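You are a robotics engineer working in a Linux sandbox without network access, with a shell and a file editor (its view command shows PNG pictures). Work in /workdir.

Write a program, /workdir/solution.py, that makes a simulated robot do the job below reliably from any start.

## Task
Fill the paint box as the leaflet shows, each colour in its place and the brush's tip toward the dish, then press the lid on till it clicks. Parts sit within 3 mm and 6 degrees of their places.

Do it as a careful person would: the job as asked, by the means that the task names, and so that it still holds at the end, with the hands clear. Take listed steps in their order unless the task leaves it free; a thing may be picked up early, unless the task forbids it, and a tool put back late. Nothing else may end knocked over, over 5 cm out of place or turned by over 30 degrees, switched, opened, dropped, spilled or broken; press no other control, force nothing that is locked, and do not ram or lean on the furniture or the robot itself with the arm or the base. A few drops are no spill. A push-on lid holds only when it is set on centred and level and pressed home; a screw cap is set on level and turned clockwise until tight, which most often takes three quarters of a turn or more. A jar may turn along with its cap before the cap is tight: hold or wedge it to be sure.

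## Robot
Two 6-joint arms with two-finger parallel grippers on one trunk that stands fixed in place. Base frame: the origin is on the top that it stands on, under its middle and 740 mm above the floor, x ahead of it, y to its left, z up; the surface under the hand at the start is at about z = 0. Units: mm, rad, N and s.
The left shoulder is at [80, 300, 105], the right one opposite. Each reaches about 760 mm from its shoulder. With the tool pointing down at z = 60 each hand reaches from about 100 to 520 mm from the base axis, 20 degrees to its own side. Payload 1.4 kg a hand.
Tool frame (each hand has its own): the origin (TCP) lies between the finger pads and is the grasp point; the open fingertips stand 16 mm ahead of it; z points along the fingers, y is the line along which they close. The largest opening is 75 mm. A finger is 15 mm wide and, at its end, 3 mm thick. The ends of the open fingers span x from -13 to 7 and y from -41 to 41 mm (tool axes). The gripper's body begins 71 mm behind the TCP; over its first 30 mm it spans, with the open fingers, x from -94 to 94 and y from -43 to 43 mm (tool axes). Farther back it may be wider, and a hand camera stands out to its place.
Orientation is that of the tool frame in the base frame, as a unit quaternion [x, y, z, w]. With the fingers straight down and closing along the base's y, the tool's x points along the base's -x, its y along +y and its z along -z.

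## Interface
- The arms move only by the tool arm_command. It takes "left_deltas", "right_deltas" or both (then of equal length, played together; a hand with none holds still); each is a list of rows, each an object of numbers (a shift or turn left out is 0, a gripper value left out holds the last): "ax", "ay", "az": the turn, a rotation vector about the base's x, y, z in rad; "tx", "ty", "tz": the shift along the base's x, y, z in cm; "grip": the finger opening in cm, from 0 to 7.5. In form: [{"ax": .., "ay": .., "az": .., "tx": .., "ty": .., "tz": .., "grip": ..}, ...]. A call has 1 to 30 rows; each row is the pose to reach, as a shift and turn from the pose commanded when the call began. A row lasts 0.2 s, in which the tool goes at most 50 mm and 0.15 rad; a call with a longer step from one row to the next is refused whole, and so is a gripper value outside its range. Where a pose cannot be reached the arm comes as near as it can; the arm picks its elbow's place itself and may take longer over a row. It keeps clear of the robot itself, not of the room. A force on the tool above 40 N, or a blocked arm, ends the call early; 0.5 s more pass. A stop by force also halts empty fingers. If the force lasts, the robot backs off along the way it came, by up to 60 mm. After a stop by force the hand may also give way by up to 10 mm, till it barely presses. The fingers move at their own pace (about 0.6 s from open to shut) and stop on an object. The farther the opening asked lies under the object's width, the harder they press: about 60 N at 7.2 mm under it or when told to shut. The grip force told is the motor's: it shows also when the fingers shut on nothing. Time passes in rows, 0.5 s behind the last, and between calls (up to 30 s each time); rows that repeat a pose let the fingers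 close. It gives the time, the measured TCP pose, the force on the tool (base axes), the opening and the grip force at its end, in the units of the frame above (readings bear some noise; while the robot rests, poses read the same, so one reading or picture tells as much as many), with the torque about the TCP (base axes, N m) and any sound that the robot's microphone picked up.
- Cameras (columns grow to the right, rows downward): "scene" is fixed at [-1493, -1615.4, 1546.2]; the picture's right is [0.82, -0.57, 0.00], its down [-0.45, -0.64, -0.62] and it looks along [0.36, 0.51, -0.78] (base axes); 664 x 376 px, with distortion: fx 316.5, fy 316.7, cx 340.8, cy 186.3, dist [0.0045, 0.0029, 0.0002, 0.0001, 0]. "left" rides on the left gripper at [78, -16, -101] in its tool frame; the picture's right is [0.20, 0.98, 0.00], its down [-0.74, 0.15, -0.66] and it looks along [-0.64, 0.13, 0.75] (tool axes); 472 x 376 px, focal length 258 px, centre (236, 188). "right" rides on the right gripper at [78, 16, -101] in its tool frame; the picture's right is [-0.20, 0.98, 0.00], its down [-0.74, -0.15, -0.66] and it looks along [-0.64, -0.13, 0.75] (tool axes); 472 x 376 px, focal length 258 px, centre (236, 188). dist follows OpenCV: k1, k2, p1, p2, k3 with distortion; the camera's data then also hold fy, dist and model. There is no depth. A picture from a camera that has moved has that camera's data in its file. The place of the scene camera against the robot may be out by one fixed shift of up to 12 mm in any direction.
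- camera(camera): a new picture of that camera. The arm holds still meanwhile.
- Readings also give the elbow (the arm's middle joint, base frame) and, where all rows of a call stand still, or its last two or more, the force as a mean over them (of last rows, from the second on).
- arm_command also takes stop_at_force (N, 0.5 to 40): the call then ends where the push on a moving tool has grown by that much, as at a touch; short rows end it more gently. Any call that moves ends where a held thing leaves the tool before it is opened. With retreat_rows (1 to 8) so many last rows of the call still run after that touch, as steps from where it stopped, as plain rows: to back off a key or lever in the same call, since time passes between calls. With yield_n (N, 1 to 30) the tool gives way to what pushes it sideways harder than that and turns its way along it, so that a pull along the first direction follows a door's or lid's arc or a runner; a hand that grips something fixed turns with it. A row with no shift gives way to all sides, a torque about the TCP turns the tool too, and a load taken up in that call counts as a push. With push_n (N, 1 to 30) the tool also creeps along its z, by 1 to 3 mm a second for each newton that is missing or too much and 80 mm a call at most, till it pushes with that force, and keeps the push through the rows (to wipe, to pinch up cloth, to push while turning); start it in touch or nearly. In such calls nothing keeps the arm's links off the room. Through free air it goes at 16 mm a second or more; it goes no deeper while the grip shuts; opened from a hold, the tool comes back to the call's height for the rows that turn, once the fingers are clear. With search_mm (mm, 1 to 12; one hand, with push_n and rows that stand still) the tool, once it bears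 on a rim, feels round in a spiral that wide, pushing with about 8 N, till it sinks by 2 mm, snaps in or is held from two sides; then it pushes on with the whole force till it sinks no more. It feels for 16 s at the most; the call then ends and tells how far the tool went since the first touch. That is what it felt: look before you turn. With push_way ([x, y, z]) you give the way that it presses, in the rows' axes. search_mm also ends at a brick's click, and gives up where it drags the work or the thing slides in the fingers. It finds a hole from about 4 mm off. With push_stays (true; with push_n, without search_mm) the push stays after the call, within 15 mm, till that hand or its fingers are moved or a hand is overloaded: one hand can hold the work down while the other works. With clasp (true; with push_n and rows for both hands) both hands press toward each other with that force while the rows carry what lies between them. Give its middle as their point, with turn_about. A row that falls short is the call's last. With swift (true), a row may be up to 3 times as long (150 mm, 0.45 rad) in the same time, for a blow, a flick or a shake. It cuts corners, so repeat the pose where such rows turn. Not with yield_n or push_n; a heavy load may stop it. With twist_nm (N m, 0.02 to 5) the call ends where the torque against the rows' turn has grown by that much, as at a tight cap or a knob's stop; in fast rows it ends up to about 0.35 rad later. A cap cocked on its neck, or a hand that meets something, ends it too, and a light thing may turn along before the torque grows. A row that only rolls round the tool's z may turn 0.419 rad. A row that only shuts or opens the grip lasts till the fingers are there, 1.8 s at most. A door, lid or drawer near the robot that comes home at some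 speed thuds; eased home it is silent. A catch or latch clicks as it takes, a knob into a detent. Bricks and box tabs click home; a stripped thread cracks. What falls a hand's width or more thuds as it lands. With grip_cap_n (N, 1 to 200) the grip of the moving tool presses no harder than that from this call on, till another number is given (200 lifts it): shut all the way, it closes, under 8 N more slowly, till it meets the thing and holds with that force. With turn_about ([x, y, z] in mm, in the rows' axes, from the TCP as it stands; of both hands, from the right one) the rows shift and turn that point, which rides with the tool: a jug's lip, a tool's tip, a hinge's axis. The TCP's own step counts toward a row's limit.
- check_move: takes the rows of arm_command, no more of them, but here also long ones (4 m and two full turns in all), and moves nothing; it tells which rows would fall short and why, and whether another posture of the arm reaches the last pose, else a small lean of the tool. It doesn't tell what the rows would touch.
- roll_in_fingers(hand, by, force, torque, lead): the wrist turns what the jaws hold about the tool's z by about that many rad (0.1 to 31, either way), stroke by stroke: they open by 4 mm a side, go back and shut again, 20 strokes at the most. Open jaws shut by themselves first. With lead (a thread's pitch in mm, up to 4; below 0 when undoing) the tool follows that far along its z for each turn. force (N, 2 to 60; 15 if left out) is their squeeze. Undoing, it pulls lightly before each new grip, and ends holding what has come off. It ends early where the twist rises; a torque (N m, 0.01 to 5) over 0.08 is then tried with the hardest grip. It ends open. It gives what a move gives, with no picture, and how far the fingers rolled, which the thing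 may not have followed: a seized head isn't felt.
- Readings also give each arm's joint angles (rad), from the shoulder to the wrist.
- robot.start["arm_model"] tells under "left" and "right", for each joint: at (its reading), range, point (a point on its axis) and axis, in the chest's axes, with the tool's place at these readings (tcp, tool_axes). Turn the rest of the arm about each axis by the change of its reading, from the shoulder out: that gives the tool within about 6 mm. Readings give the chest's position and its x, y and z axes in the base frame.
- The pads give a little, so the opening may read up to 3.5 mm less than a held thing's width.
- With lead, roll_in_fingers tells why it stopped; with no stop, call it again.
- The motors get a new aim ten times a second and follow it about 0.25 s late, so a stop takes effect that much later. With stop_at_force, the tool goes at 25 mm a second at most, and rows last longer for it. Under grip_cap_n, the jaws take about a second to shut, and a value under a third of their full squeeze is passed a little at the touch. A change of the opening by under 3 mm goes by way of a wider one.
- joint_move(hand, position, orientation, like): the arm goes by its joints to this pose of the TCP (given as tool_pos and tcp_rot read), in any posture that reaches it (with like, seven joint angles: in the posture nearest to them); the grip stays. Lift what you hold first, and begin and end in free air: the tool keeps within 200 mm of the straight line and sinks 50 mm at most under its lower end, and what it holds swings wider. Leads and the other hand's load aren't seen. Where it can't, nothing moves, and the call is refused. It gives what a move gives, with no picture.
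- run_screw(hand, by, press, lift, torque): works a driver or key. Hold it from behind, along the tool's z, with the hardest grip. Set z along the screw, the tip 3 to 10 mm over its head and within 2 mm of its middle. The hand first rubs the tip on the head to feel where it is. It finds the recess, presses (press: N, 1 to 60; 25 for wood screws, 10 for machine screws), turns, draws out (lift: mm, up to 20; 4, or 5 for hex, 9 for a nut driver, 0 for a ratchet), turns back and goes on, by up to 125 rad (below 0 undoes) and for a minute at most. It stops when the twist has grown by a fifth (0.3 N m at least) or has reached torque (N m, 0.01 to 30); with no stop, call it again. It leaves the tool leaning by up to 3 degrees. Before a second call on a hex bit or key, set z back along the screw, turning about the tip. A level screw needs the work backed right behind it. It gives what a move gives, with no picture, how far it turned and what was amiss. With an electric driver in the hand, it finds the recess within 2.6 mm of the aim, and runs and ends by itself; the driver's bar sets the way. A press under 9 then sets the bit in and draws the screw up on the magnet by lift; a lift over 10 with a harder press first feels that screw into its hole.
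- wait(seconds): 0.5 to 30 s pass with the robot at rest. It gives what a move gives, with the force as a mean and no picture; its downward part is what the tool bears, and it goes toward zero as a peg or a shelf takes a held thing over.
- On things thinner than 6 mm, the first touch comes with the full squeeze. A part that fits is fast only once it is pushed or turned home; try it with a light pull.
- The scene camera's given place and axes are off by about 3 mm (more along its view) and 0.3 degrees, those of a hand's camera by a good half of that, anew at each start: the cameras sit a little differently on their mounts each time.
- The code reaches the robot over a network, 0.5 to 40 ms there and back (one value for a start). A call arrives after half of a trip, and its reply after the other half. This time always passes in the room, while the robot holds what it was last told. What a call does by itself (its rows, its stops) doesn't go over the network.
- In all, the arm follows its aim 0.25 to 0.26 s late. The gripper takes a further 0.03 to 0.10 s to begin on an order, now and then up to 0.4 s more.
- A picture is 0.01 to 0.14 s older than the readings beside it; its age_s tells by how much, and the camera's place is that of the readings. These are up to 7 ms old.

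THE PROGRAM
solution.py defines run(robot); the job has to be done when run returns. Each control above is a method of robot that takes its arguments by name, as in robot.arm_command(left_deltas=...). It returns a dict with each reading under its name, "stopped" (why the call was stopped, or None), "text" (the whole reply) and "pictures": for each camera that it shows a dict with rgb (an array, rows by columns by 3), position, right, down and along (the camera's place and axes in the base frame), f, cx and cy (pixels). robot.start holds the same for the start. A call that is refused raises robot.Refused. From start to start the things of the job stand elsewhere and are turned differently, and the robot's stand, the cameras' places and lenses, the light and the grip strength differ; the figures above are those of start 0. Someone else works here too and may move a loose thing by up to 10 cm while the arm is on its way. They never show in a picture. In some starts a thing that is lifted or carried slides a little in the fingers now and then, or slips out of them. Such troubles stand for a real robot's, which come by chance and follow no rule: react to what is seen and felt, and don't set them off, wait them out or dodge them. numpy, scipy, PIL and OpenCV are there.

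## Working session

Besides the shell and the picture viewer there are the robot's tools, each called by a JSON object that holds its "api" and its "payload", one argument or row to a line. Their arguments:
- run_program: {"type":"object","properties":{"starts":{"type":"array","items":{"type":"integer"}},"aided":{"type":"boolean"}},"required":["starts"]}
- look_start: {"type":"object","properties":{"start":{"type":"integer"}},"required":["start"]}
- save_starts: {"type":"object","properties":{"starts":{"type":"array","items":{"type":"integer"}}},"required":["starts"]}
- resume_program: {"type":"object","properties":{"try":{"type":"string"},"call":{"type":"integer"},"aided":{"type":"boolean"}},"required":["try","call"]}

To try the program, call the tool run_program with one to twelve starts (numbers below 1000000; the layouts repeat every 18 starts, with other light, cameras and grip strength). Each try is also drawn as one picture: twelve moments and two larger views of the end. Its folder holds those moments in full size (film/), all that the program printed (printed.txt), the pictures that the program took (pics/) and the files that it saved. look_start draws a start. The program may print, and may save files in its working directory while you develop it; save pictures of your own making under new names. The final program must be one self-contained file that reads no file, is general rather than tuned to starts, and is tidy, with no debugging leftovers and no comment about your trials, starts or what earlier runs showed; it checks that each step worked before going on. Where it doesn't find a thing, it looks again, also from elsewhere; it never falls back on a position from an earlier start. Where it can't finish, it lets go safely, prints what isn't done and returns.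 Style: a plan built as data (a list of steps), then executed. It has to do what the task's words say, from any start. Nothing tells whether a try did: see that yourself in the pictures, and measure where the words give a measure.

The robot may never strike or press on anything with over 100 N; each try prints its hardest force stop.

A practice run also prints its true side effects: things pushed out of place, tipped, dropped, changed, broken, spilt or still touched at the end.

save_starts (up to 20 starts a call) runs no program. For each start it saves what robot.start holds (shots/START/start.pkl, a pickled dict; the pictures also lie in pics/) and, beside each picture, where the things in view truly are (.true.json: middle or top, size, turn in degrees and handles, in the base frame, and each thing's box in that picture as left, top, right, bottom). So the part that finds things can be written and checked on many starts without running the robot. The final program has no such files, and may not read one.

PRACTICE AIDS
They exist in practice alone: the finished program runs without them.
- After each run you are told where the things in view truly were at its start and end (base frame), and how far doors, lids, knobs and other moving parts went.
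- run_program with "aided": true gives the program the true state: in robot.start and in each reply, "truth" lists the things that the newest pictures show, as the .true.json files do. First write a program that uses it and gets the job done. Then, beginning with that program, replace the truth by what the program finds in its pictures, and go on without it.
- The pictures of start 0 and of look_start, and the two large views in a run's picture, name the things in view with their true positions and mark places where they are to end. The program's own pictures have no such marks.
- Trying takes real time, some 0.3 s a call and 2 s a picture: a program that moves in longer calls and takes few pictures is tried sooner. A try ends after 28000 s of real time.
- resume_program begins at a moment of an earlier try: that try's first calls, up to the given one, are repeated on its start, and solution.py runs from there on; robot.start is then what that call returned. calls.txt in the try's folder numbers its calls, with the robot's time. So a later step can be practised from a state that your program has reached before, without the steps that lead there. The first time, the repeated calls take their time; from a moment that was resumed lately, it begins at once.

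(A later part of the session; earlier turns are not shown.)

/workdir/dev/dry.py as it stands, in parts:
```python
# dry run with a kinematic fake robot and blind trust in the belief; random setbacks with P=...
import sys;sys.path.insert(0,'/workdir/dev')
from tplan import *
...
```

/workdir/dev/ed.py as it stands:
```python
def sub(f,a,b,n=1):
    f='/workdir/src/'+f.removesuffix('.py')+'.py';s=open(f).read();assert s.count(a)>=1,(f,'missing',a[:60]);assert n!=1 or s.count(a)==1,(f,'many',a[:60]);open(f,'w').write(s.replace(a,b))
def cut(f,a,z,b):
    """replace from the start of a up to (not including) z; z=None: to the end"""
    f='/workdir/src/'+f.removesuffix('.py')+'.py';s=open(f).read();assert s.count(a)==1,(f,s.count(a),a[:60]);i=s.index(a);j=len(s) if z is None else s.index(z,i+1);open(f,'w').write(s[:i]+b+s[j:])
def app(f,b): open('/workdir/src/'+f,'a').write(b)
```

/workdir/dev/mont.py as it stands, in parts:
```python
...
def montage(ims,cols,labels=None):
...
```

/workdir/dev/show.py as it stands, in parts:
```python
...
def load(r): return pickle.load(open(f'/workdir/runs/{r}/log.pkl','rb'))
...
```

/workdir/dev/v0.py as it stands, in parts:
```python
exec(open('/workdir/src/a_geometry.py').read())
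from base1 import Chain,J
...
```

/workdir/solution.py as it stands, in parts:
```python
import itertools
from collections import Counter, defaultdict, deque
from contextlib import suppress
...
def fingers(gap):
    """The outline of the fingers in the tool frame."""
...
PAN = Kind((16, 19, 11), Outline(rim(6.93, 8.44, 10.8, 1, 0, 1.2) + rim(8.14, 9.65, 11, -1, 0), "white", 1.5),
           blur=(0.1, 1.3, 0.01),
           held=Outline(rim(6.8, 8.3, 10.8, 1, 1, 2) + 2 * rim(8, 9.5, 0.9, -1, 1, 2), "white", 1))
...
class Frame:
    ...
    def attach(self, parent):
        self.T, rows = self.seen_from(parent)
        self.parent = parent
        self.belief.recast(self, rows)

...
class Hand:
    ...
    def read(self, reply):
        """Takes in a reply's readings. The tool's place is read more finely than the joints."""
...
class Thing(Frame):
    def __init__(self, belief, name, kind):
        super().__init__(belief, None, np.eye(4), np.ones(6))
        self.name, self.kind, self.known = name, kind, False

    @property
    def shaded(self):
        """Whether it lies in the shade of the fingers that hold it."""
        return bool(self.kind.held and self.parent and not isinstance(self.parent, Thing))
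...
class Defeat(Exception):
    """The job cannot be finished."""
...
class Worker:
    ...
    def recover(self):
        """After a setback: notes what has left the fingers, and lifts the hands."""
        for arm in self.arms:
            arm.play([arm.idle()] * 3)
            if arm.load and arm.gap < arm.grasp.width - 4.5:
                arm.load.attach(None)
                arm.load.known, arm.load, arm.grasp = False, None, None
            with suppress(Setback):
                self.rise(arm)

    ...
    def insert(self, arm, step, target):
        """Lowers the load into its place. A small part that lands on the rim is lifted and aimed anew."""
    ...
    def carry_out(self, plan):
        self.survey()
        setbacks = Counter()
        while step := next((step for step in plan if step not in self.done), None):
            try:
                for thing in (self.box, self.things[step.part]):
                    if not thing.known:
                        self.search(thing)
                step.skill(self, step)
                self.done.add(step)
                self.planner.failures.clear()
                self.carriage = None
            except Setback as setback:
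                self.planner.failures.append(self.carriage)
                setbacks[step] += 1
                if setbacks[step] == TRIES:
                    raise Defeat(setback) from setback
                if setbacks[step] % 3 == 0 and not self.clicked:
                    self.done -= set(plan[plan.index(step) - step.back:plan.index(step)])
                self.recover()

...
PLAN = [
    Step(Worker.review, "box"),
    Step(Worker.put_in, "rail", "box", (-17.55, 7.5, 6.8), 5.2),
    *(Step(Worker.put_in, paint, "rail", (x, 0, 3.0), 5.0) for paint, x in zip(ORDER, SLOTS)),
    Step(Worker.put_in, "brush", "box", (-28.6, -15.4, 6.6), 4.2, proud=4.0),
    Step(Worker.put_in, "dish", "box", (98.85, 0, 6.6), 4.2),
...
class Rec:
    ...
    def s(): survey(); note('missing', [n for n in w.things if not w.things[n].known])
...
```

```bash
cd /workdir && grep -H -B2 -A5 "left the tool" runs/0[2-4]*/notes.txt | sed 's/runs.//; s/.notes.txt//' | cut -c1-150; grep -H "leant on\|passed its limit" runs/0[2-4]*/notes.txt | sed 's/runs.//; s/.notes.txt//' | cut -c1-120
```

```text
025_start48-1014 aside [338. 241.  -0.]
025_start48-1019 pick lid left direct cost 0.0 grasp 0.0 56 72.0 [338. 241.  -0.]
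025_start48:1033 REPLY stopped in row 11 (left hand): the held thing left the tool; the commanded pose is now the measured one ['stopped in row 11 (le
025_start48-1033 SETBACK the left arm was stopped on its way
025_start48-1035 searching lid
025_start48-1044 search lid True [309. 248.   8.] [313.0, 262.0, 20.0]
025_start48-1191 SETBACK no arm reaches the lid
025_start48-1192 REPLY None ['left hand out of reach, approached as far as the arm can: row 1 (row 1: joint 4, 6 at its end (1 is at the shoulder); sh
--
025_start49-131 SETBACK the rail does not lie flat in its place
025_start49-138 pick rail left direct cost 0.0 grasp 0.0 26 42.0 [244. 185.   9.]
025_start49:148 REPLY stopped in row 11 (left hand): the held thing left the tool; the commanded pose is now the measured one ['stopped in row 11 (lef
025_start49-148 SETBACK the left arm was stopped on its way
025_start49-150 searching rail
025_start49-154 search rail True [245. 183.   9.] [257.0, 177.0, 12.0]
025_start49-159 pick rail left direct cost 0.0 grasp 0.0 26 42.0 [245. 183.   9.]
025_start49-184   aimed BRR [-0.7 -1.   6.9  0.3 -0.8 -0. ]
--
026_start41-512   inspected BRT (0.6, array([-0.2, -0.3,  0.5, -0.4, -0.5,  0. ])) [11.  7.  9.  0.  0. 20.]
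026_start41-517 pick green left direct cost 0.0 grasp 0.0 19 35.0 [380.  34.   0.]
026_start41:536 REPLY stopped in row 11 (left hand): the held thing left the tool; the commanded pose is now the measured one ['stopped in row 11 (lef
026_start41-536 SETBACK the left arm was stopped on its way
026_start41-538 searching green
026_start41-543 search green True [378.  36.   0.] [376.0, 26.0, 6.0]
026_start41-548 pick green left direct cost 1.2 grasp 0.7 19 35.0 [378.  36.   0.]
026_start41-598   aimed BRG [-0.6 -1.   6.8  0.6 -0.4 -0.2]
--
028_start55-659 REVIEWED {}
028_start55-664 pick lid left direct cost 1.3 grasp 0.7 56 65.0 [493. 101.  -0.]
028_start55:680 REPLY stopped in row 10 (left hand): the held thing left the tool; the commanded pose is now the measured one ['stopped in row 10 (lef
028_start55-680 SETBACK the left arm was stopped on its way
028_start55-683 searching lid
028_start55-688 search lid True [495. 100.   0.] [499.0, 98.0, 10.0]
028_start55-693 pick lid left direct cost 3.1 grasp 1.5 56 63.0 [495. 100.   0.]
028_start55-726   aimed --L [-0.8 -1.1  5.8  0.8 -0.9  0. ]
--
031_start90-321 aside [136.  80.   0.]
031_start90-326 pick yellow left direct cost 2.5 grasp 0.0 19 35.0 [136.  80.   0.]
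031_start90:342 REPLY stopped in row 15 (left hand): the held thing left the tool; the commanded pose is now the measured one ['stopped in row 15 (lef
031_start90-342 SETBACK the left arm was stopped on its way
031_start90-344 searching yellow
031_start90-348 search yellow True [137.  63.   0.] [140.0, 67.0, 6.0]
031_start90-353 pick yellow right direct cost 3.7 grasp 0.7 19 35.0 [137.  63.   0.]
031_start90-382 REPLY None ['right hand out of reach, approached as far as the arm can: row 2 (row 2: joint 4 at its end (1 is at the shoulder); short
--
032_start72-66 REVIEWED {}
032_start72-71 pick rail left direct cost 0.0 grasp 0.0 26 42.0 [369. 117.  -0.]
032_start72:90 REPLY stopped in row 1 (left hand): the held thing left the tool; the commanded pose is now the measured one ['stopped in row 1 (left h
032_start72-90   aimed BRR [ 1.  -0.5 12.3  0.6  1.8  0.3]
032_start72-90 SETBACK the left arm was stopped on its way
032_start72-93 searching rail
032_start72-97   down B-- [ 1.1 -0.5 12.3  0.6  1.9  0.4] F -2.3 [-17.4   7.4   6.    0.    0.   14. ]
032_start72-97 search rail True [206. 143.   8.] [210.0, 147.0, 10.0]
--
035_start86-753   inspected BRB (1.4, array([-0. , -0. ,  1.3, -0. ,  0. ,  0.3])) [-29.3 -14.5   6.    0.    0.   16. ]
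035_start86-758 pick dish right direct cost 0.7 grasp 0.0 30 46.0 [ 466. -171.   -0.]
035_start86:771 REPLY stopped in row 13 (right hand): the held thing left the tool; the commanded pose is now the measured one ['stopped in row 13 (ri
035_start86-771 SETBACK the right arm was stopped on its way
035_start86-773 searching dish
035_start86-777 search dish True [ 455. -185.   -0.] [448.0, -183.0, 6.0]
035_start86-782 pick dish right direct cost 0.7 grasp 0.7 40 56.0 [ 455. -185.   -0.]
035_start86-821   aimed B-D [ 0.7 -0.8  6.  -1.1 -0.5  0.2]
020_start2:480 REPLY stopped in row 1 (left hand): the force on the tool passed its limit at 40 N (the readings are from
020_start2:1638 REPLY None ['the left upper arm leant on something, up to 6 N']
020_start2:1640 REPLY None ['the left upper arm leant on something, up to 6 N']
020_start2:1644 REPLY None ['the left upper arm leant on something, up to 6 N']
020_start2:1647 REPLY None ['the left upper arm leant on something, up to 6 N']
020_start2:1706 REPLY None ['the left upper arm leant on something, up to 5 N']
020_start2:1708 REPLY None ['the left upper arm leant on something, up to 4 N']
020_start2:1712 REPLY None ['the left upper arm leant on something, up to 4 N']
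020_start2:1715 REPLY None ['the left upper arm leant on something, up to 4 N']
026_start46:407 REPLY stopped in row 1 (left hand): the force on the tool passed its limit at 40 N (the readings are fro
034_start108:149 REPLY None ['the left forearm leant on something, up to 4 N']
035_start92:482 REPLY stopped in row 1 (left hand): the force on the tool passed its limit at 40 N (the readings are fro
```

```bash
cd /workdir && cat dev/build.py && grep -n '\.name}' src/*.py && cat > /tmp/e.py <<'E'
import sys,re;sys.path.insert(0,'/workdir/dev')
from ed import *
sub('e_world','''        self.name, self.kind, self.known = name, kind, False
''','''        self.name, self.kind, self.known = name, kind, False

    def __str__(self):
        return self.name + " pan" * (self.kind is PAN)
''')
for f in ('g_planner','h_job'):
    p=f'/workdir/src/{f}.py';s=open(p).read();open(p,'w').write(s.replace('.name}','}'))
sub('h_job','''                arm.load.attach(None)
                arm.load.known''','''                print(f"The {arm.load} has slipped out of the fingers.")
                arm.load.attach(None)
                arm.load.known''')
sub('h_job','''                    raise Defeat(setback) from setback
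''','''                    raise Defeat(setback) from setback
                print(f"Trying again, as {setback}.")
''')
sub('a_geometry','import itertools\n','''"""Fills the paint box as its leaflet shows and presses the lid on.

PLAN, at the end, lists the steps, and a Worker carries them out. The things are found by their colours and outlines in
the pictures of the hand cameras. One filter holds their poses together with the errors of the arms, and each picture
corrects it. A step counts as done only once its result is seen or heard; otherwise it is tried again.
"""
import itertools
''')
E
python3 /tmp/e.py && python3 dev/build.py && python3 -m pyflakes solution.py 2>&1 | head; awk 'length>120' solution.py | wc -l; timeout 550 python3 dev/dry.py 0 2 | tail
```

```text
import glob,sys
def source():
    return '\n\n\n'.join(open(f).read().strip('\n') for f in sorted(glob.glob('/workdir/src/*.py')))+'\n'
if __name__=='__main__':
    s=source()
    for f in sys.argv[1:]: s+='\n\n'+open(f).read()
    open('/workdir/solution.py','w').write(s);compile(s,'solution.py','exec');print(s.count('\n'),'lines')
    import symtable,builtins
    top=symtable.symtable(s,'s','exec');known={x.get_name() for x in top.get_symbols() if x.is_assigned() or x.is_imported()}|set(dir(builtins))
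    def walk(t):
        for x in t.get_symbols():
            if x.is_global() and x.is_referenced() and x.get_name() not in known: print('UNDEFINED',x.get_name(),t.get_name())
        for c in t.get_children(): walk(c)
    walk(top)
src/g_planner.py:250:            raise Setback(f"there is no free spot for the {thing.name}")
src/h_job.py:68:            raise Setback(f"the {thing.name} is not where it was")
src/h_job.py:72:            raise Setback(f"the {load.name} has slid in the fingers")
src/h_job.py:115:        raise Defeat(f"the {thing.name} is nowhere to be seen")
src/h_job.py:130:            raise Setback(f"there is too little room beside the {thing.name}")
src/h_job.py:144:            raise Setback(f"the {thing.name} is not between the fingers")
src/h_job.py:163:        raise Setback(f"the fingers do not get down beside the {thing.name}")
src/h_job.py:290:            raise Setback(f"the {part.name} does not go into its place")
src/h_job.py:307:            raise Setback(f"the {part.name} does not lie flat in its place")
src/h_job.py:343:                    raise Setback(f"the {part.name} or its place is out of reach")
src/h_job.py:350:        raise Setback(f"no hand gets a good hold of the {part.name}")
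1991 lines
python3.13: No module named pyflakes
0
The paint box is filled and its lid has clicked shut.
2 300 calls 42 s
The paint box is filled and its lid has clicked shut.
0 301 calls 64 s
```

```bash
cd /workdir && cp solution.py dev/final_041.py
```

```text
(no output)
```

{"api": "run_program", "payload": {
  "starts": [1032,1033,1034,1035,1036,1037,1038,1039,1040,1041,1042,1043]
}}

```text
start 1032: the program ran to its end; ended at 1024 s after 851 calls; force stops 0; side effects: none; picture: runs/041_start1032/film.png
truly, at the start (base frame, mm): paint box middle [294.0, 145.0, 5.0], turned -90.0 degrees; pan rail middle [371.0, 151.0, 4.0], turned -94.0 degrees; red paint pan middle [349.0, 290.0, 6.0], turned 91.0 degrees; black paint pan middle [322.0, 404.0, 10.0], turned -20.0 degrees; mixing dish middle [462.0, -62.0, 6.0], turned -5.0 degrees; paint brush middle [487.0, 368.0, 13.0], turned -105.0 degrees; paint box lid middle [456.0, 103.0, 10.0], turned -88.0 degrees; grey paint pan middle [326.0, 340.0, 10.0], turned -83.0 degrees; brush rest middle [493.0, 390.0, 6.0], turned -105.0 degrees; paint pan tray middle [299.0, 390.0, 6.0], turned -90.0 degrees; paint pan tray middle [299.0, -100.0, 6.0], turned -90.0 degrees; paint box leaflet middle [637.0, 27.0, 133.0], turned -85.0 degrees
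truly, at the end (base frame, mm): paint box middle [297.0, 148.0, 5.0], turned -90.0 degrees; paint box lid middle [297.0, 148.0, 15.0], turned -90.0 degrees; paint pan tray middle [299.0, 390.0, 6.0], turned -90.0 degrees; grey paint pan middle [326.0, 340.0, 10.0], turned -83.0 degrees; brush rest middle [493.0, 390.0, 6.0], turned -105.0 degrees; paint pan tray middle [299.0, -100.0, 6.0], turned -90.0 degrees
Trying again, as the blue pan does not lie flat in its place.
Trying again, as the brush is not where it was.
The paint box is filled and its lid has clicked shut.

start 1033: the program ran to its end; ended at 1141 s after 910 calls; force stops 0; side effects: none; picture: runs/041_start1033/film.png
truly, at the start (base frame, mm): paint box middle [192.0, 187.0, 5.0], turned -177.0 degrees; pan rail middle [396.0, 153.0, 4.0], turned -94.0 degrees; yellow paint pan middle [345.0, 235.0, 6.0], turned 179.0 degrees; blue paint pan middle [325.0, 418.0, 6.0], turned -2.0 degrees; teal paint pan middle [589.0, 383.0, 6.0], turned -135.0 degrees; green paint pan middle [462.0, -100.0, 6.0], turned -53.0 degrees; mixing dish middle [425.0, -195.0, 6.0], turned -177.0 degrees; paint brush middle [422.0, 407.0, 13.0], turned -89.0 degrees; paint box lid middle [461.0, 119.0, 10.0], turned -91.0 degrees; brush rest middle [421.0, 429.0, 6.0], turned -89.0 degrees; paint pan tray middle [244.0, 413.0, 6.0], turned -82.0 degrees; paint pan tray middle [299.0, -100.0, 6.0], turned -90.0 degrees; paint box leaflet middle [622.0, 111.0, 133.0], turned -85.0 degrees
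truly, at the end (base frame, mm): paint box middle [184.0, 159.0, 5.0], turned -170.0 degrees; paint box lid middle [184.0, 159.0, 15.0], turned 10.0 degrees; paint pan tray middle [244.0, 413.0, 6.0], turned -82.0 degrees; paint pan tray middle [299.0, -100.0, 6.0], turned -90.0 degrees
The paint box is filled and its lid has clicked shut.

start 1034: the program ran to its end; ended at 948 s after 787 calls; force stops 0; side effects: none; picture: runs/041_start1034/film.png
truly, at the start (base frame, mm): paint box middle [320.0, 125.0, 5.0], turned -88.0 degrees; pan rail middle [218.0, 102.0, 4.0], turned 87.0 degrees; black paint pan middle [462.0, 321.0, 6.0], turned -175.0 degrees; paint brush middle [404.0, 380.0, 13.0], turned -88.0 degrees; paint box lid middle [462.0, 148.0, 10.0], turned 91.0 degrees; brush rest middle [403.0, 402.0, 6.0], turned -88.0 degrees; paint pan tray middle [259.0, 398.0, 6.0], turned -100.0 degrees; paint pan tray middle [259.0, -133.0, 6.0], turned -82.0 degrees; paint box leaflet middle [645.0, 136.0, 133.0], turned -92.0 degrees
truly, at the end (base frame, mm): paint box middle [319.0, 127.0, 5.0], turned -88.0 degrees; paint box lid middle [319.0, 127.0, 15.0], turned 92.0 degrees; paint pan tray middle [259.0, 398.0, 6.0], turned -100.0 degrees; brush rest middle [403.0, 402.0, 6.0], turned -88.0 degrees; paint pan tray middle [259.0, -133.0, 6.0], turned -82.0 degrees
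The paint box is filled and its lid has clicked shut.

start 1035: the program ran to its end; ended at 924 s after 768 calls; force stops 0; side effects: none; picture: runs/041_start1035/film.png
truly, at the start (base frame, mm): paint box middle [204.0, 119.0, 5.0], turned -35.0 degrees; pan rail middle [386.0, 180.0, 4.0], turned -86.0 degrees; blue paint pan middle [479.0, 468.0, 6.0], turned 8.0 degrees; brown paint pan middle [481.0, -152.0, 6.0], turned 32.0 degrees; paint brush middle [416.0, 373.0, 13.0], turned -104.0 degrees; paint box lid middle [467.0, 148.0, 10.0], turned -93.0 degrees; grey paint pan middle [326.0, 340.0, 10.0], turned -83.0 degrees; brush rest middle [422.0, 394.0, 6.0], turned -104.0 degrees; paint pan tray middle [299.0, 390.0, 6.0], turned -90.0 degrees; paint pan tray middle [341.0, -118.0, 6.0], turned -86.0 degrees; paint box leaflet middle [634.0, 176.0, 133.0], turned -91.0 degrees
truly, at the end (base frame, mm): paint box lid middle [188.0, 123.0, 15.0], turned 147.0 degrees; paint pan tray middle [299.0, 390.0, 6.0], turned -90.0 degrees; paint pan tray middle [341.0, -118.0, 6.0], turned -86.0 degrees
The paint box is filled and its lid has clicked shut.

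start 1036: the program ran to its end; ended at 1202 s after 979 calls; force stops 0; side effects: none; picture: runs/041_start1036/film.png
truly, at the start (base frame, mm): paint box middle [199.0, 104.0, 5.0], turned -89.0 degrees; pan rail middle [273.0, 97.0, 4.0], turned -90.0 degrees; paint box lid middle [384.0, 96.0, 10.0], turned -96.0 degrees; paint pan tray middle [199.0, 340.0, 6.0], turned -90.0 degrees; paint box leaflet middle [543.0, 95.0, 133.0], turned -90.0 degrees; paint pan tray middle [199.0, -150.0, 6.0], turned -90.0 degrees
truly, at the end (base frame, mm): paint box lid middle [196.0, 110.0, 15.0], turned -88.0 degrees; paint pan tray middle [199.0, 340.0, 6.0], turned -90.0 degrees; paint pan tray middle [199.0, -150.0, 6.0], turned -90.0 degrees
Trying again, as the blue pan does not lie flat in its place.
The paint box is filled and its lid has clicked shut.

start 1037: the program ran to its end; ended at 1004 s after 820 calls; force stops 0; side effects: none; picture: runs/041_start1037/film.png
truly, at the start (base frame, mm): paint box middle [200.0, 37.0, 5.0], turned 161.0 degrees; pan rail middle [373.0, 119.0, 4.0], turned -93.0 degrees; yellow paint pan middle [493.0, 257.0, 6.0], turned 128.0 degrees; orange paint pan middle [429.0, -171.0, 6.0], turned -101.0 degrees; red paint pan middle [386.0, 377.0, 6.0], turned 99.0 degrees; pink paint pan middle [485.0, -141.0, 6.0], turned -76.0 degrees; black paint pan middle [505.0, 184.0, 6.0], turned 95.0 degrees; mixing dish middle [378.0, -21.0, 6.0], turned 8.0 degrees; paint brush middle [447.0, 316.0, 13.0], turned -83.0 degrees; paint box lid middle [443.0, 98.0, 10.0], turned -88.0 degrees; brush rest middle [444.0, 338.0, 6.0], turned -83.0 degrees; paint pan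 tray middle [299.0, -150.0, 6.0], turned -90.0 degrees; paint pan tray middle [222.0, 371.0, 6.0], turned -64.0 degrees; paint box leaflet middle [650.0, 112.0, 133.0], turned -91.0 degrees
truly, at the end (base frame, mm): paint box middle [197.0, 38.0, 5.0], turned 161.0 degrees; paint box lid middle [197.0, 38.0, 15.0], turned -19.0 degrees; paint pan tray middle [222.0, 371.0, 6.0], turned -64.0 degrees; brush rest middle [445.0, 338.0, 6.0], turned -83.0 degrees; paint pan tray middle [299.0, -150.0, 6.0], turned -90.0 degrees
The paint box is filled and its lid has clicked shut.

start 1038: the program ran to its end; ended at 1158 s after 936 calls; force stops 0; side effects: none; picture: runs/041_start1038/film.png
truly, at the start (base frame, mm): paint box middle [244.0, 245.0, 5.0], turned -90.0 degrees; pan rail middle [348.0, 259.0, 4.0], turned -98.0 degrees; black paint pan middle [333.0, 440.0, 6.0], turned 105.0 degrees; mixing dish middle [132.0, 239.0, 6.0], turned -15.0 degrees; paint brush middle [435.0, 451.0, 13.0], turned -83.0 degrees; paint box lid middle [425.0, 216.0, 10.0], turned -90.0 degrees; paint box leaflet middle [589.0, 237.0, 133.0], turned -90.0 degrees; brush rest middle [433.0, 473.0, 6.0], turned -83.0 degrees; paint pan tray middle [249.0, 490.0, 6.0], turned -90.0 degrees; paint pan tray middle [249.0, 0.0, 6.0], turned -90.0 degrees
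truly, at the end (base frame, mm): paint box middle [236.0, 249.0, 5.0], turned -90.0 degrees; paint box lid middle [236.0, 249.0, 15.0], turned 90.0 degrees; grey paint pan middle [276.0, 440.0, 10.0], turned -83.0 degrees; paint pan tray middle [249.0, 490.0, 6.0], turned -90.0 degrees; brush rest middle [433.0, 473.0, 6.0], turned -83.0 degrees; paint pan tray middle [249.0, 0.0, 6.0], turned -90.0 degrees; paint box leaflet middle [589.0, 237.0, 133.0], turned -90.0 degrees
Trying again, as the dish is not between the fingers.
Trying again, as the dish is not between the fingers.
The paint box is filled and its lid has clicked shut.

start 1039: the program ran to its end; ended at 1232 s after 1036 calls; force stops 0; side effects: none; picture: runs/041_start1039/film.png
truly, at the start (base frame, mm): paint box middle [254.0, 160.0, 5.0], turned -75.0 degrees; pan rail middle [379.0, 160.0, 4.0], turned -90.0 degrees; yellow paint pan middle [249.0, 554.0, 6.0], turned -169.0 degrees; red paint pan middle [381.0, 429.0, 6.0], turned 39.0 degrees; blue paint pan middle [376.0, 389.0, 6.0], turned -179.0 degrees; teal paint pan middle [492.0, 449.0, 6.0], turned 114.0 degrees; black paint pan middle [479.0, 365.0, 6.0], turned -56.0 degrees; mixing dish middle [556.0, -85.0, 6.0], turned 85.0 degrees; paint brush middle [427.0, 382.0, 13.0], turned -98.0 degrees; paint box lid middle [459.0, 145.0, 10.0], turned -90.0 degrees; grey paint pan middle [326.0, 340.0, 10.0], turned -83.0 degrees; brush rest middle [430.0, 404.0, 6.0], turned -98.0 degrees; paint pan tray middle [299.0, 390.0, 6.0], turned -90.0 degrees; paint box leaflet middle [607.0, 188.0, 133.0], turned -89.0 degrees; paint pan tray middle [338.0, -104.0, 6.0], turned -107.0 degrees
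truly, at the end (base frame, mm): paint box middle [242.0, 178.0, 5.0], turned -77.0 degrees; paint box lid middle [242.0, 178.0, 15.0], turned 103.0 degrees; paint pan tray middle [299.0, 390.0, 6.0], turned -90.0 degrees; grey paint pan middle [326.0, 340.0, 10.0], turned -83.0 degrees; brush rest middle [430.0, 404.0, 6.0], turned -98.0 degrees; paint pan tray middle [338.0, -104.0, 6.0], turned -107.0 degrees
Trying again, as the red pan does not lie flat in its place.
Trying again, as the dish is not between the fingers.
Trying again, as the dish is not between the fingers.
Trying again, as the dish is not where it was.
The paint box is filled and its lid has clicked shut.

start 1040: the program ran to its end; ended at 1004 s after 810 calls; force stops 0; side effects: none; picture: runs/041_start1040/film.png
truly, at the start (base frame, mm): paint box middle [290.0, 30.0, 5.0], turned -89.0 degrees; pan rail middle [376.0, 41.0, 4.0], turned -93.0 degrees; yellow paint pan middle [478.0, 202.0, 6.0], turned 164.0 degrees; orange paint pan middle [362.0, -230.0, 6.0], turned -141.0 degrees; green paint pan middle [396.0, -146.0, 6.0], turned -66.0 degrees; brown paint pan middle [342.0, -364.0, 6.0], turned -95.0 degrees; black paint pan middle [362.0, 214.0, 6.0], turned 162.0 degrees; mixing dish middle [457.0, -174.0, 6.0], turned -147.0 degrees; paint brush middle [443.0, 306.0, 13.0], turned -87.0 degrees; paint box lid middle [456.0, 43.0, 10.0], turned -87.0 degrees; brush rest middle [442.0, 328.0, 6.0], turned -87.0 degrees; paint pan tray middle [284.0, 288.0, 6.0], turned -62.0 degrees; paint pan tray middle [277.0, -223.0, 6.0], turned -83.0 degrees; paint box leaflet middle [618.0, 59.0, 133.0], turned -87.0 degrees
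truly, at the end (base frame, mm): paint box lid middle [288.0, 30.0, 15.0], turned -90.0 degrees; paint pan tray middle [283.0, 289.0, 6.0], turned -62.0 degrees; paint pan tray middle [277.0, -223.0, 6.0], turned -83.0 degrees; brush rest middle [442.0, 328.0, 6.0], turned -87.0 degrees
Trying again, as the green pan is not where it was.
The paint box is filled and its lid has clicked shut.

start 1041: the program ran to its end; ended at 469 s after 379 calls; force stops 0; side effects: none; picture: runs/041_start1041/film.png
truly, at the start (base frame, mm): paint box middle [310.0, 226.0, 5.0], turned -88.0 degrees; pan rail middle [379.0, 260.0, 4.0], turned -90.0 degrees; blue paint pan middle [406.0, 350.0, 6.0], turned 160.0 degrees; teal paint pan middle [424.0, 523.0, 6.0], turned 173.0 degrees; mixing dish middle [462.0, -57.0, 6.0], turned 157.0 degrees; paint brush middle [473.0, 410.0, 13.0], turned -82.0 degrees; paint box lid middle [450.0, 185.0, 10.0], turned -97.0 degrees; brush rest middle [470.0, 432.0, 6.0], turned -82.0 degrees; paint box leaflet middle [617.0, 198.0, 133.0], turned -89.0 degrees; paint pan tray middle [187.0, 499.0, 6.0], turned -75.0 degrees; paint pan tray middle [272.0, -26.0, 6.0], turned -71.0 degrees
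truly, at the end (base frame, mm): paint box middle [308.0, 225.0, 5.0], turned -87.0 degrees; pan rail middle [314.0, 243.0, 10.0], turned -87.0 degrees; yellow paint pan middle [310.0, 329.0, 15.0], turned 93.0 degrees; orange paint pan middle [311.0, 310.0, 15.0], turned -87.0 degrees; red paint pan middle [312.0, 290.0, 15.0], turned 93.0 degrees; pink paint pan middle [208.0, 252.0, 8.0], turned -76.0 degrees; blue paint pan middle [406.0, 350.0, 6.0], turned 160.0 degrees; teal paint pan middle [424.0, 523.0, 6.0], turned 173.0 degrees; green paint pan middle [164.0, 191.0, 6.0], turned 36.0 degrees; mixing dish middle [462.0, -57.0, 6.0], turned 157.0 degrees; paint brush middle [473.0, 410.0, 13.0], turned -82.0 degrees; paint box lid middle [450.0, 185.0, 10.0], turned -97.0 degrees; grey paint pan middle [226.0, 457.0, 10.0], turned -68.0 degrees; paint pan tray middle [187.0, 499.0, 6.0], turned -75.0 degrees; brush rest middle [470.0, 432.0, 6.0], turned -82.0 degrees; paint pan tray middle [272.0, -26.0, 6.0], turned -71.0 degrees
Trying again, as the left arm was stopped on its way.
The pink pan has slipped out of the fingers.
Stopped, as the pink pan is nowhere to be seen. Not done: put in pink, put in purple, put in blue, put in teal, put in green, put in brown, put in black, put in brush, put in dish, review box, put in lid, press home lid.

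start 1042: the program ran to its end; ended at 1043 s after 843 calls; force stops 0; side effects: none; picture: runs/041_start1042/film.png
truly, at the start (base frame, mm): paint box middle [307.0, 52.0, 5.0], turned -87.0 degrees; pan rail middle [379.0, 60.0, 4.0], turned -90.0 degrees; orange paint pan middle [493.0, -185.0, 6.0], turned -21.0 degrees; purple paint pan middle [443.0, -118.0, 6.0], turned -63.0 degrees; blue paint pan middle [420.0, 410.0, 6.0], turned -71.0 degrees; green paint pan middle [432.0, -199.0, 6.0], turned 36.0 degrees; black paint pan middle [386.0, 228.0, 6.0], turned -154.0 degrees; paint brush middle [457.0, 259.0, 13.0], turned -122.0 degrees; paint box lid middle [436.0, 50.0, 10.0], turned -90.0 degrees; brush rest middle [468.0, 278.0, 6.0], turned -122.0 degrees; paint pan tray middle [299.0, 290.0, 6.0], turned -90.0 degrees; paint pan tray middle [299.0, -200.0, 6.0], turned -90.0 degrees; paint box leaflet middle [637.0, 25.0, 133.0], turned -90.0 degrees
truly, at the end (base frame, mm): paint box lid middle [304.0, 54.0, 15.0], turned -87.0 degrees; paint pan tray middle [299.0, 290.0, 6.0], turned -90.0 degrees; paint pan tray middle [299.0, -200.0, 6.0], turned -90.0 degrees
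Trying again, as the purple pan is not where it was.
The paint box is filled and its lid has clicked shut.

start 1043: the program ran to its end; ended at 1307 s after 1119 calls; force stops 0; side effects: none; picture: runs/041_start1043/film.png
truly, at the start (base frame, mm): paint box middle [294.0, 145.0, 5.0], turned -90.0 degrees; pan rail middle [363.0, 136.0, 4.0], turned -91.0 degrees; blue paint pan middle [398.0, 272.0, 6.0], turned -155.0 degrees; teal paint pan middle [512.0, 154.0, 6.0], turned -99.0 degrees; green paint pan middle [436.0, -116.0, 6.0], turned 75.0 degrees; paint brush middle [442.0, 380.0, 13.0], turned -102.0 degrees; paint box lid middle [459.0, 145.0, 10.0], turned -90.0 degrees; grey paint pan middle [326.0, 340.0, 10.0], turned -83.0 degrees; brush rest middle [446.0, 401.0, 6.0], turned -102.0 degrees; paint pan tray middle [299.0, 390.0, 6.0], turned -90.0 degrees; paint pan tray middle [294.0, -129.0, 6.0], turned -86.0 degrees; paint box leaflet middle [637.0, 114.0, 133.0], turned -91.0 degrees
truly, at the end (base frame, mm): paint box middle [290.0, 139.0, 5.0], turned -90.0 degrees; paint box lid middle [290.0, 139.0, 15.0], turned 90.0 degrees; paint pan tray middle [299.0, 390.0, 6.0], turned -90.0 degrees; grey paint pan middle [326.0, 340.0, 10.0], turned -83.0 degrees; brush rest middle [446.0, 401.0, 6.0], turned -102.0 degrees; paint pan tray middle [294.0, -129.0, 6.0], turned -86.0 degrees
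Trying again, as the purple pan does not lie flat in its place.
Trying again, as the brush does not lie flat in its place.
Trying again, as the fingers do not get down beside the brush.
Trying again, as the fingers do not get down beside the brush.
Trying again, as the fingers do not get down beside the brush.
Trying again, as the fingers do not get down beside the brush.
Trying again, as the fingers do not get down beside the brush.
Trying again, as the fingers do not get down beside the brush.
Trying again, as the brush is not where it was.
The paint box is filled and its lid has clicked shut.
```

```bash
cd /workdir; cat /tmp/m.py; ls runs/041_start1041/pics/*.png | tail -32 | xargs -n1 basename | tr '\n' ' '; cat runs/041_start1041/pics/$(ls runs/041_start1041/pics | grep json | tail -1)
```

```text
import sys,glob,cv2,numpy as np
sys.path.insert(0,'/workdir/dev')
from mont import montage
r=sys.argv[1];F=sorted(glob.glob(f'/workdir/runs/{r}/pics/*.png'),key=lambda f:int(f.split('/')[-1].split('_')[0]))
a,b,s=map(int,sys.argv[2:5]);F=F[a:b or None:s]
ims=[cv2.imread(f)[::-1,::-1][90:330,96:376].copy() for f in F]
cv2.imwrite('/tmp/a.png',montage(ims,6,[f.split('/')[-1][:-4] for f in F]))
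247_left.png 253_left.png 256_left.png 261_left.png 265_left.png 273_left.png 275_left.png 278_left.png 289_left.png 293_left.png 298_left.png 302_left.png 306_left.png 310_left.png 315_left.png 319_left.png 323_left.png 327_left.png 332_left.png 338_right.png 344_left.png 349_left.png 355_right.png 361_left.png 368_right.png 374_left.png 380_right.png 387_left.png 393_right.png 399_left.png 406_right.png 412_left.png {"position": [314.3, 278.2, 341.1], "right": [0.8927, -0.3727, 0.2536], "down": [-0.3563, -0.9279, -0.1093], "along": [0.276, 0.0072, -0.9612], "f": 257.8, "cx": 236.0, "cy": 188.0, "age_s": 0.042}
```

```bash
cd /workdir && cat > /tmp/t4.py <<'E'
import sys,glob,cv2,json,numpy as np
sys.path.insert(0,'/workdir/dev')
from mont import montage
ims=[];lab=[]
for f in sorted(glob.glob('/workdir/runs/041_start1041/pics/*.png'))[-24:]:
    c=json.load(open(f[:-3]+'json'));p=np.array([208,252,8])-c['position'];x,y,z=[p@c[k] for k in('right','down','along')]
    u,v=int(x/z*c['f']+236),int(y/z*c['f']+188)
    if 0<u<472 and 0<v<376:
        im=cv2.copyMakeBorder(cv2.imread(f),40,40,40,40,0)[v:v+80,u:u+80];ims.append(cv2.resize(im,None,fx=4,fy=4,interpolation=cv2.INTER_CUBIC)[::-1,::-1].copy());lab.append(f.split('/')[-1][:-4])
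cv2.imwrite('/tmp/a.png',montage(ims[:12],6,lab))
E
python3 /tmp/t4.py; sed -n 255,275p runs/041_start1041/calls.txt
```

```text
255 306.4 s check_move
256 310.3 s arm_command
257 310.3 s camera
258 310.5 s check_move
259 310.6 s check_move
260 314.1 s arm_command
261 314.1 s camera
262 314.3 s check_move
263 314.3 s check_move
264 319.1 s arm_command
265 319.1 s camera
266 319.3 s check_move
267 319.3 s check_move
268 324.1 s arm_command
269 324.1 s camera
270 324.2 s check_move
271 324.3 s check_move
272 329.4 s arm_command
273 329.5 s camera
274 329.6 s check_move
275 329.7 s check_move
```

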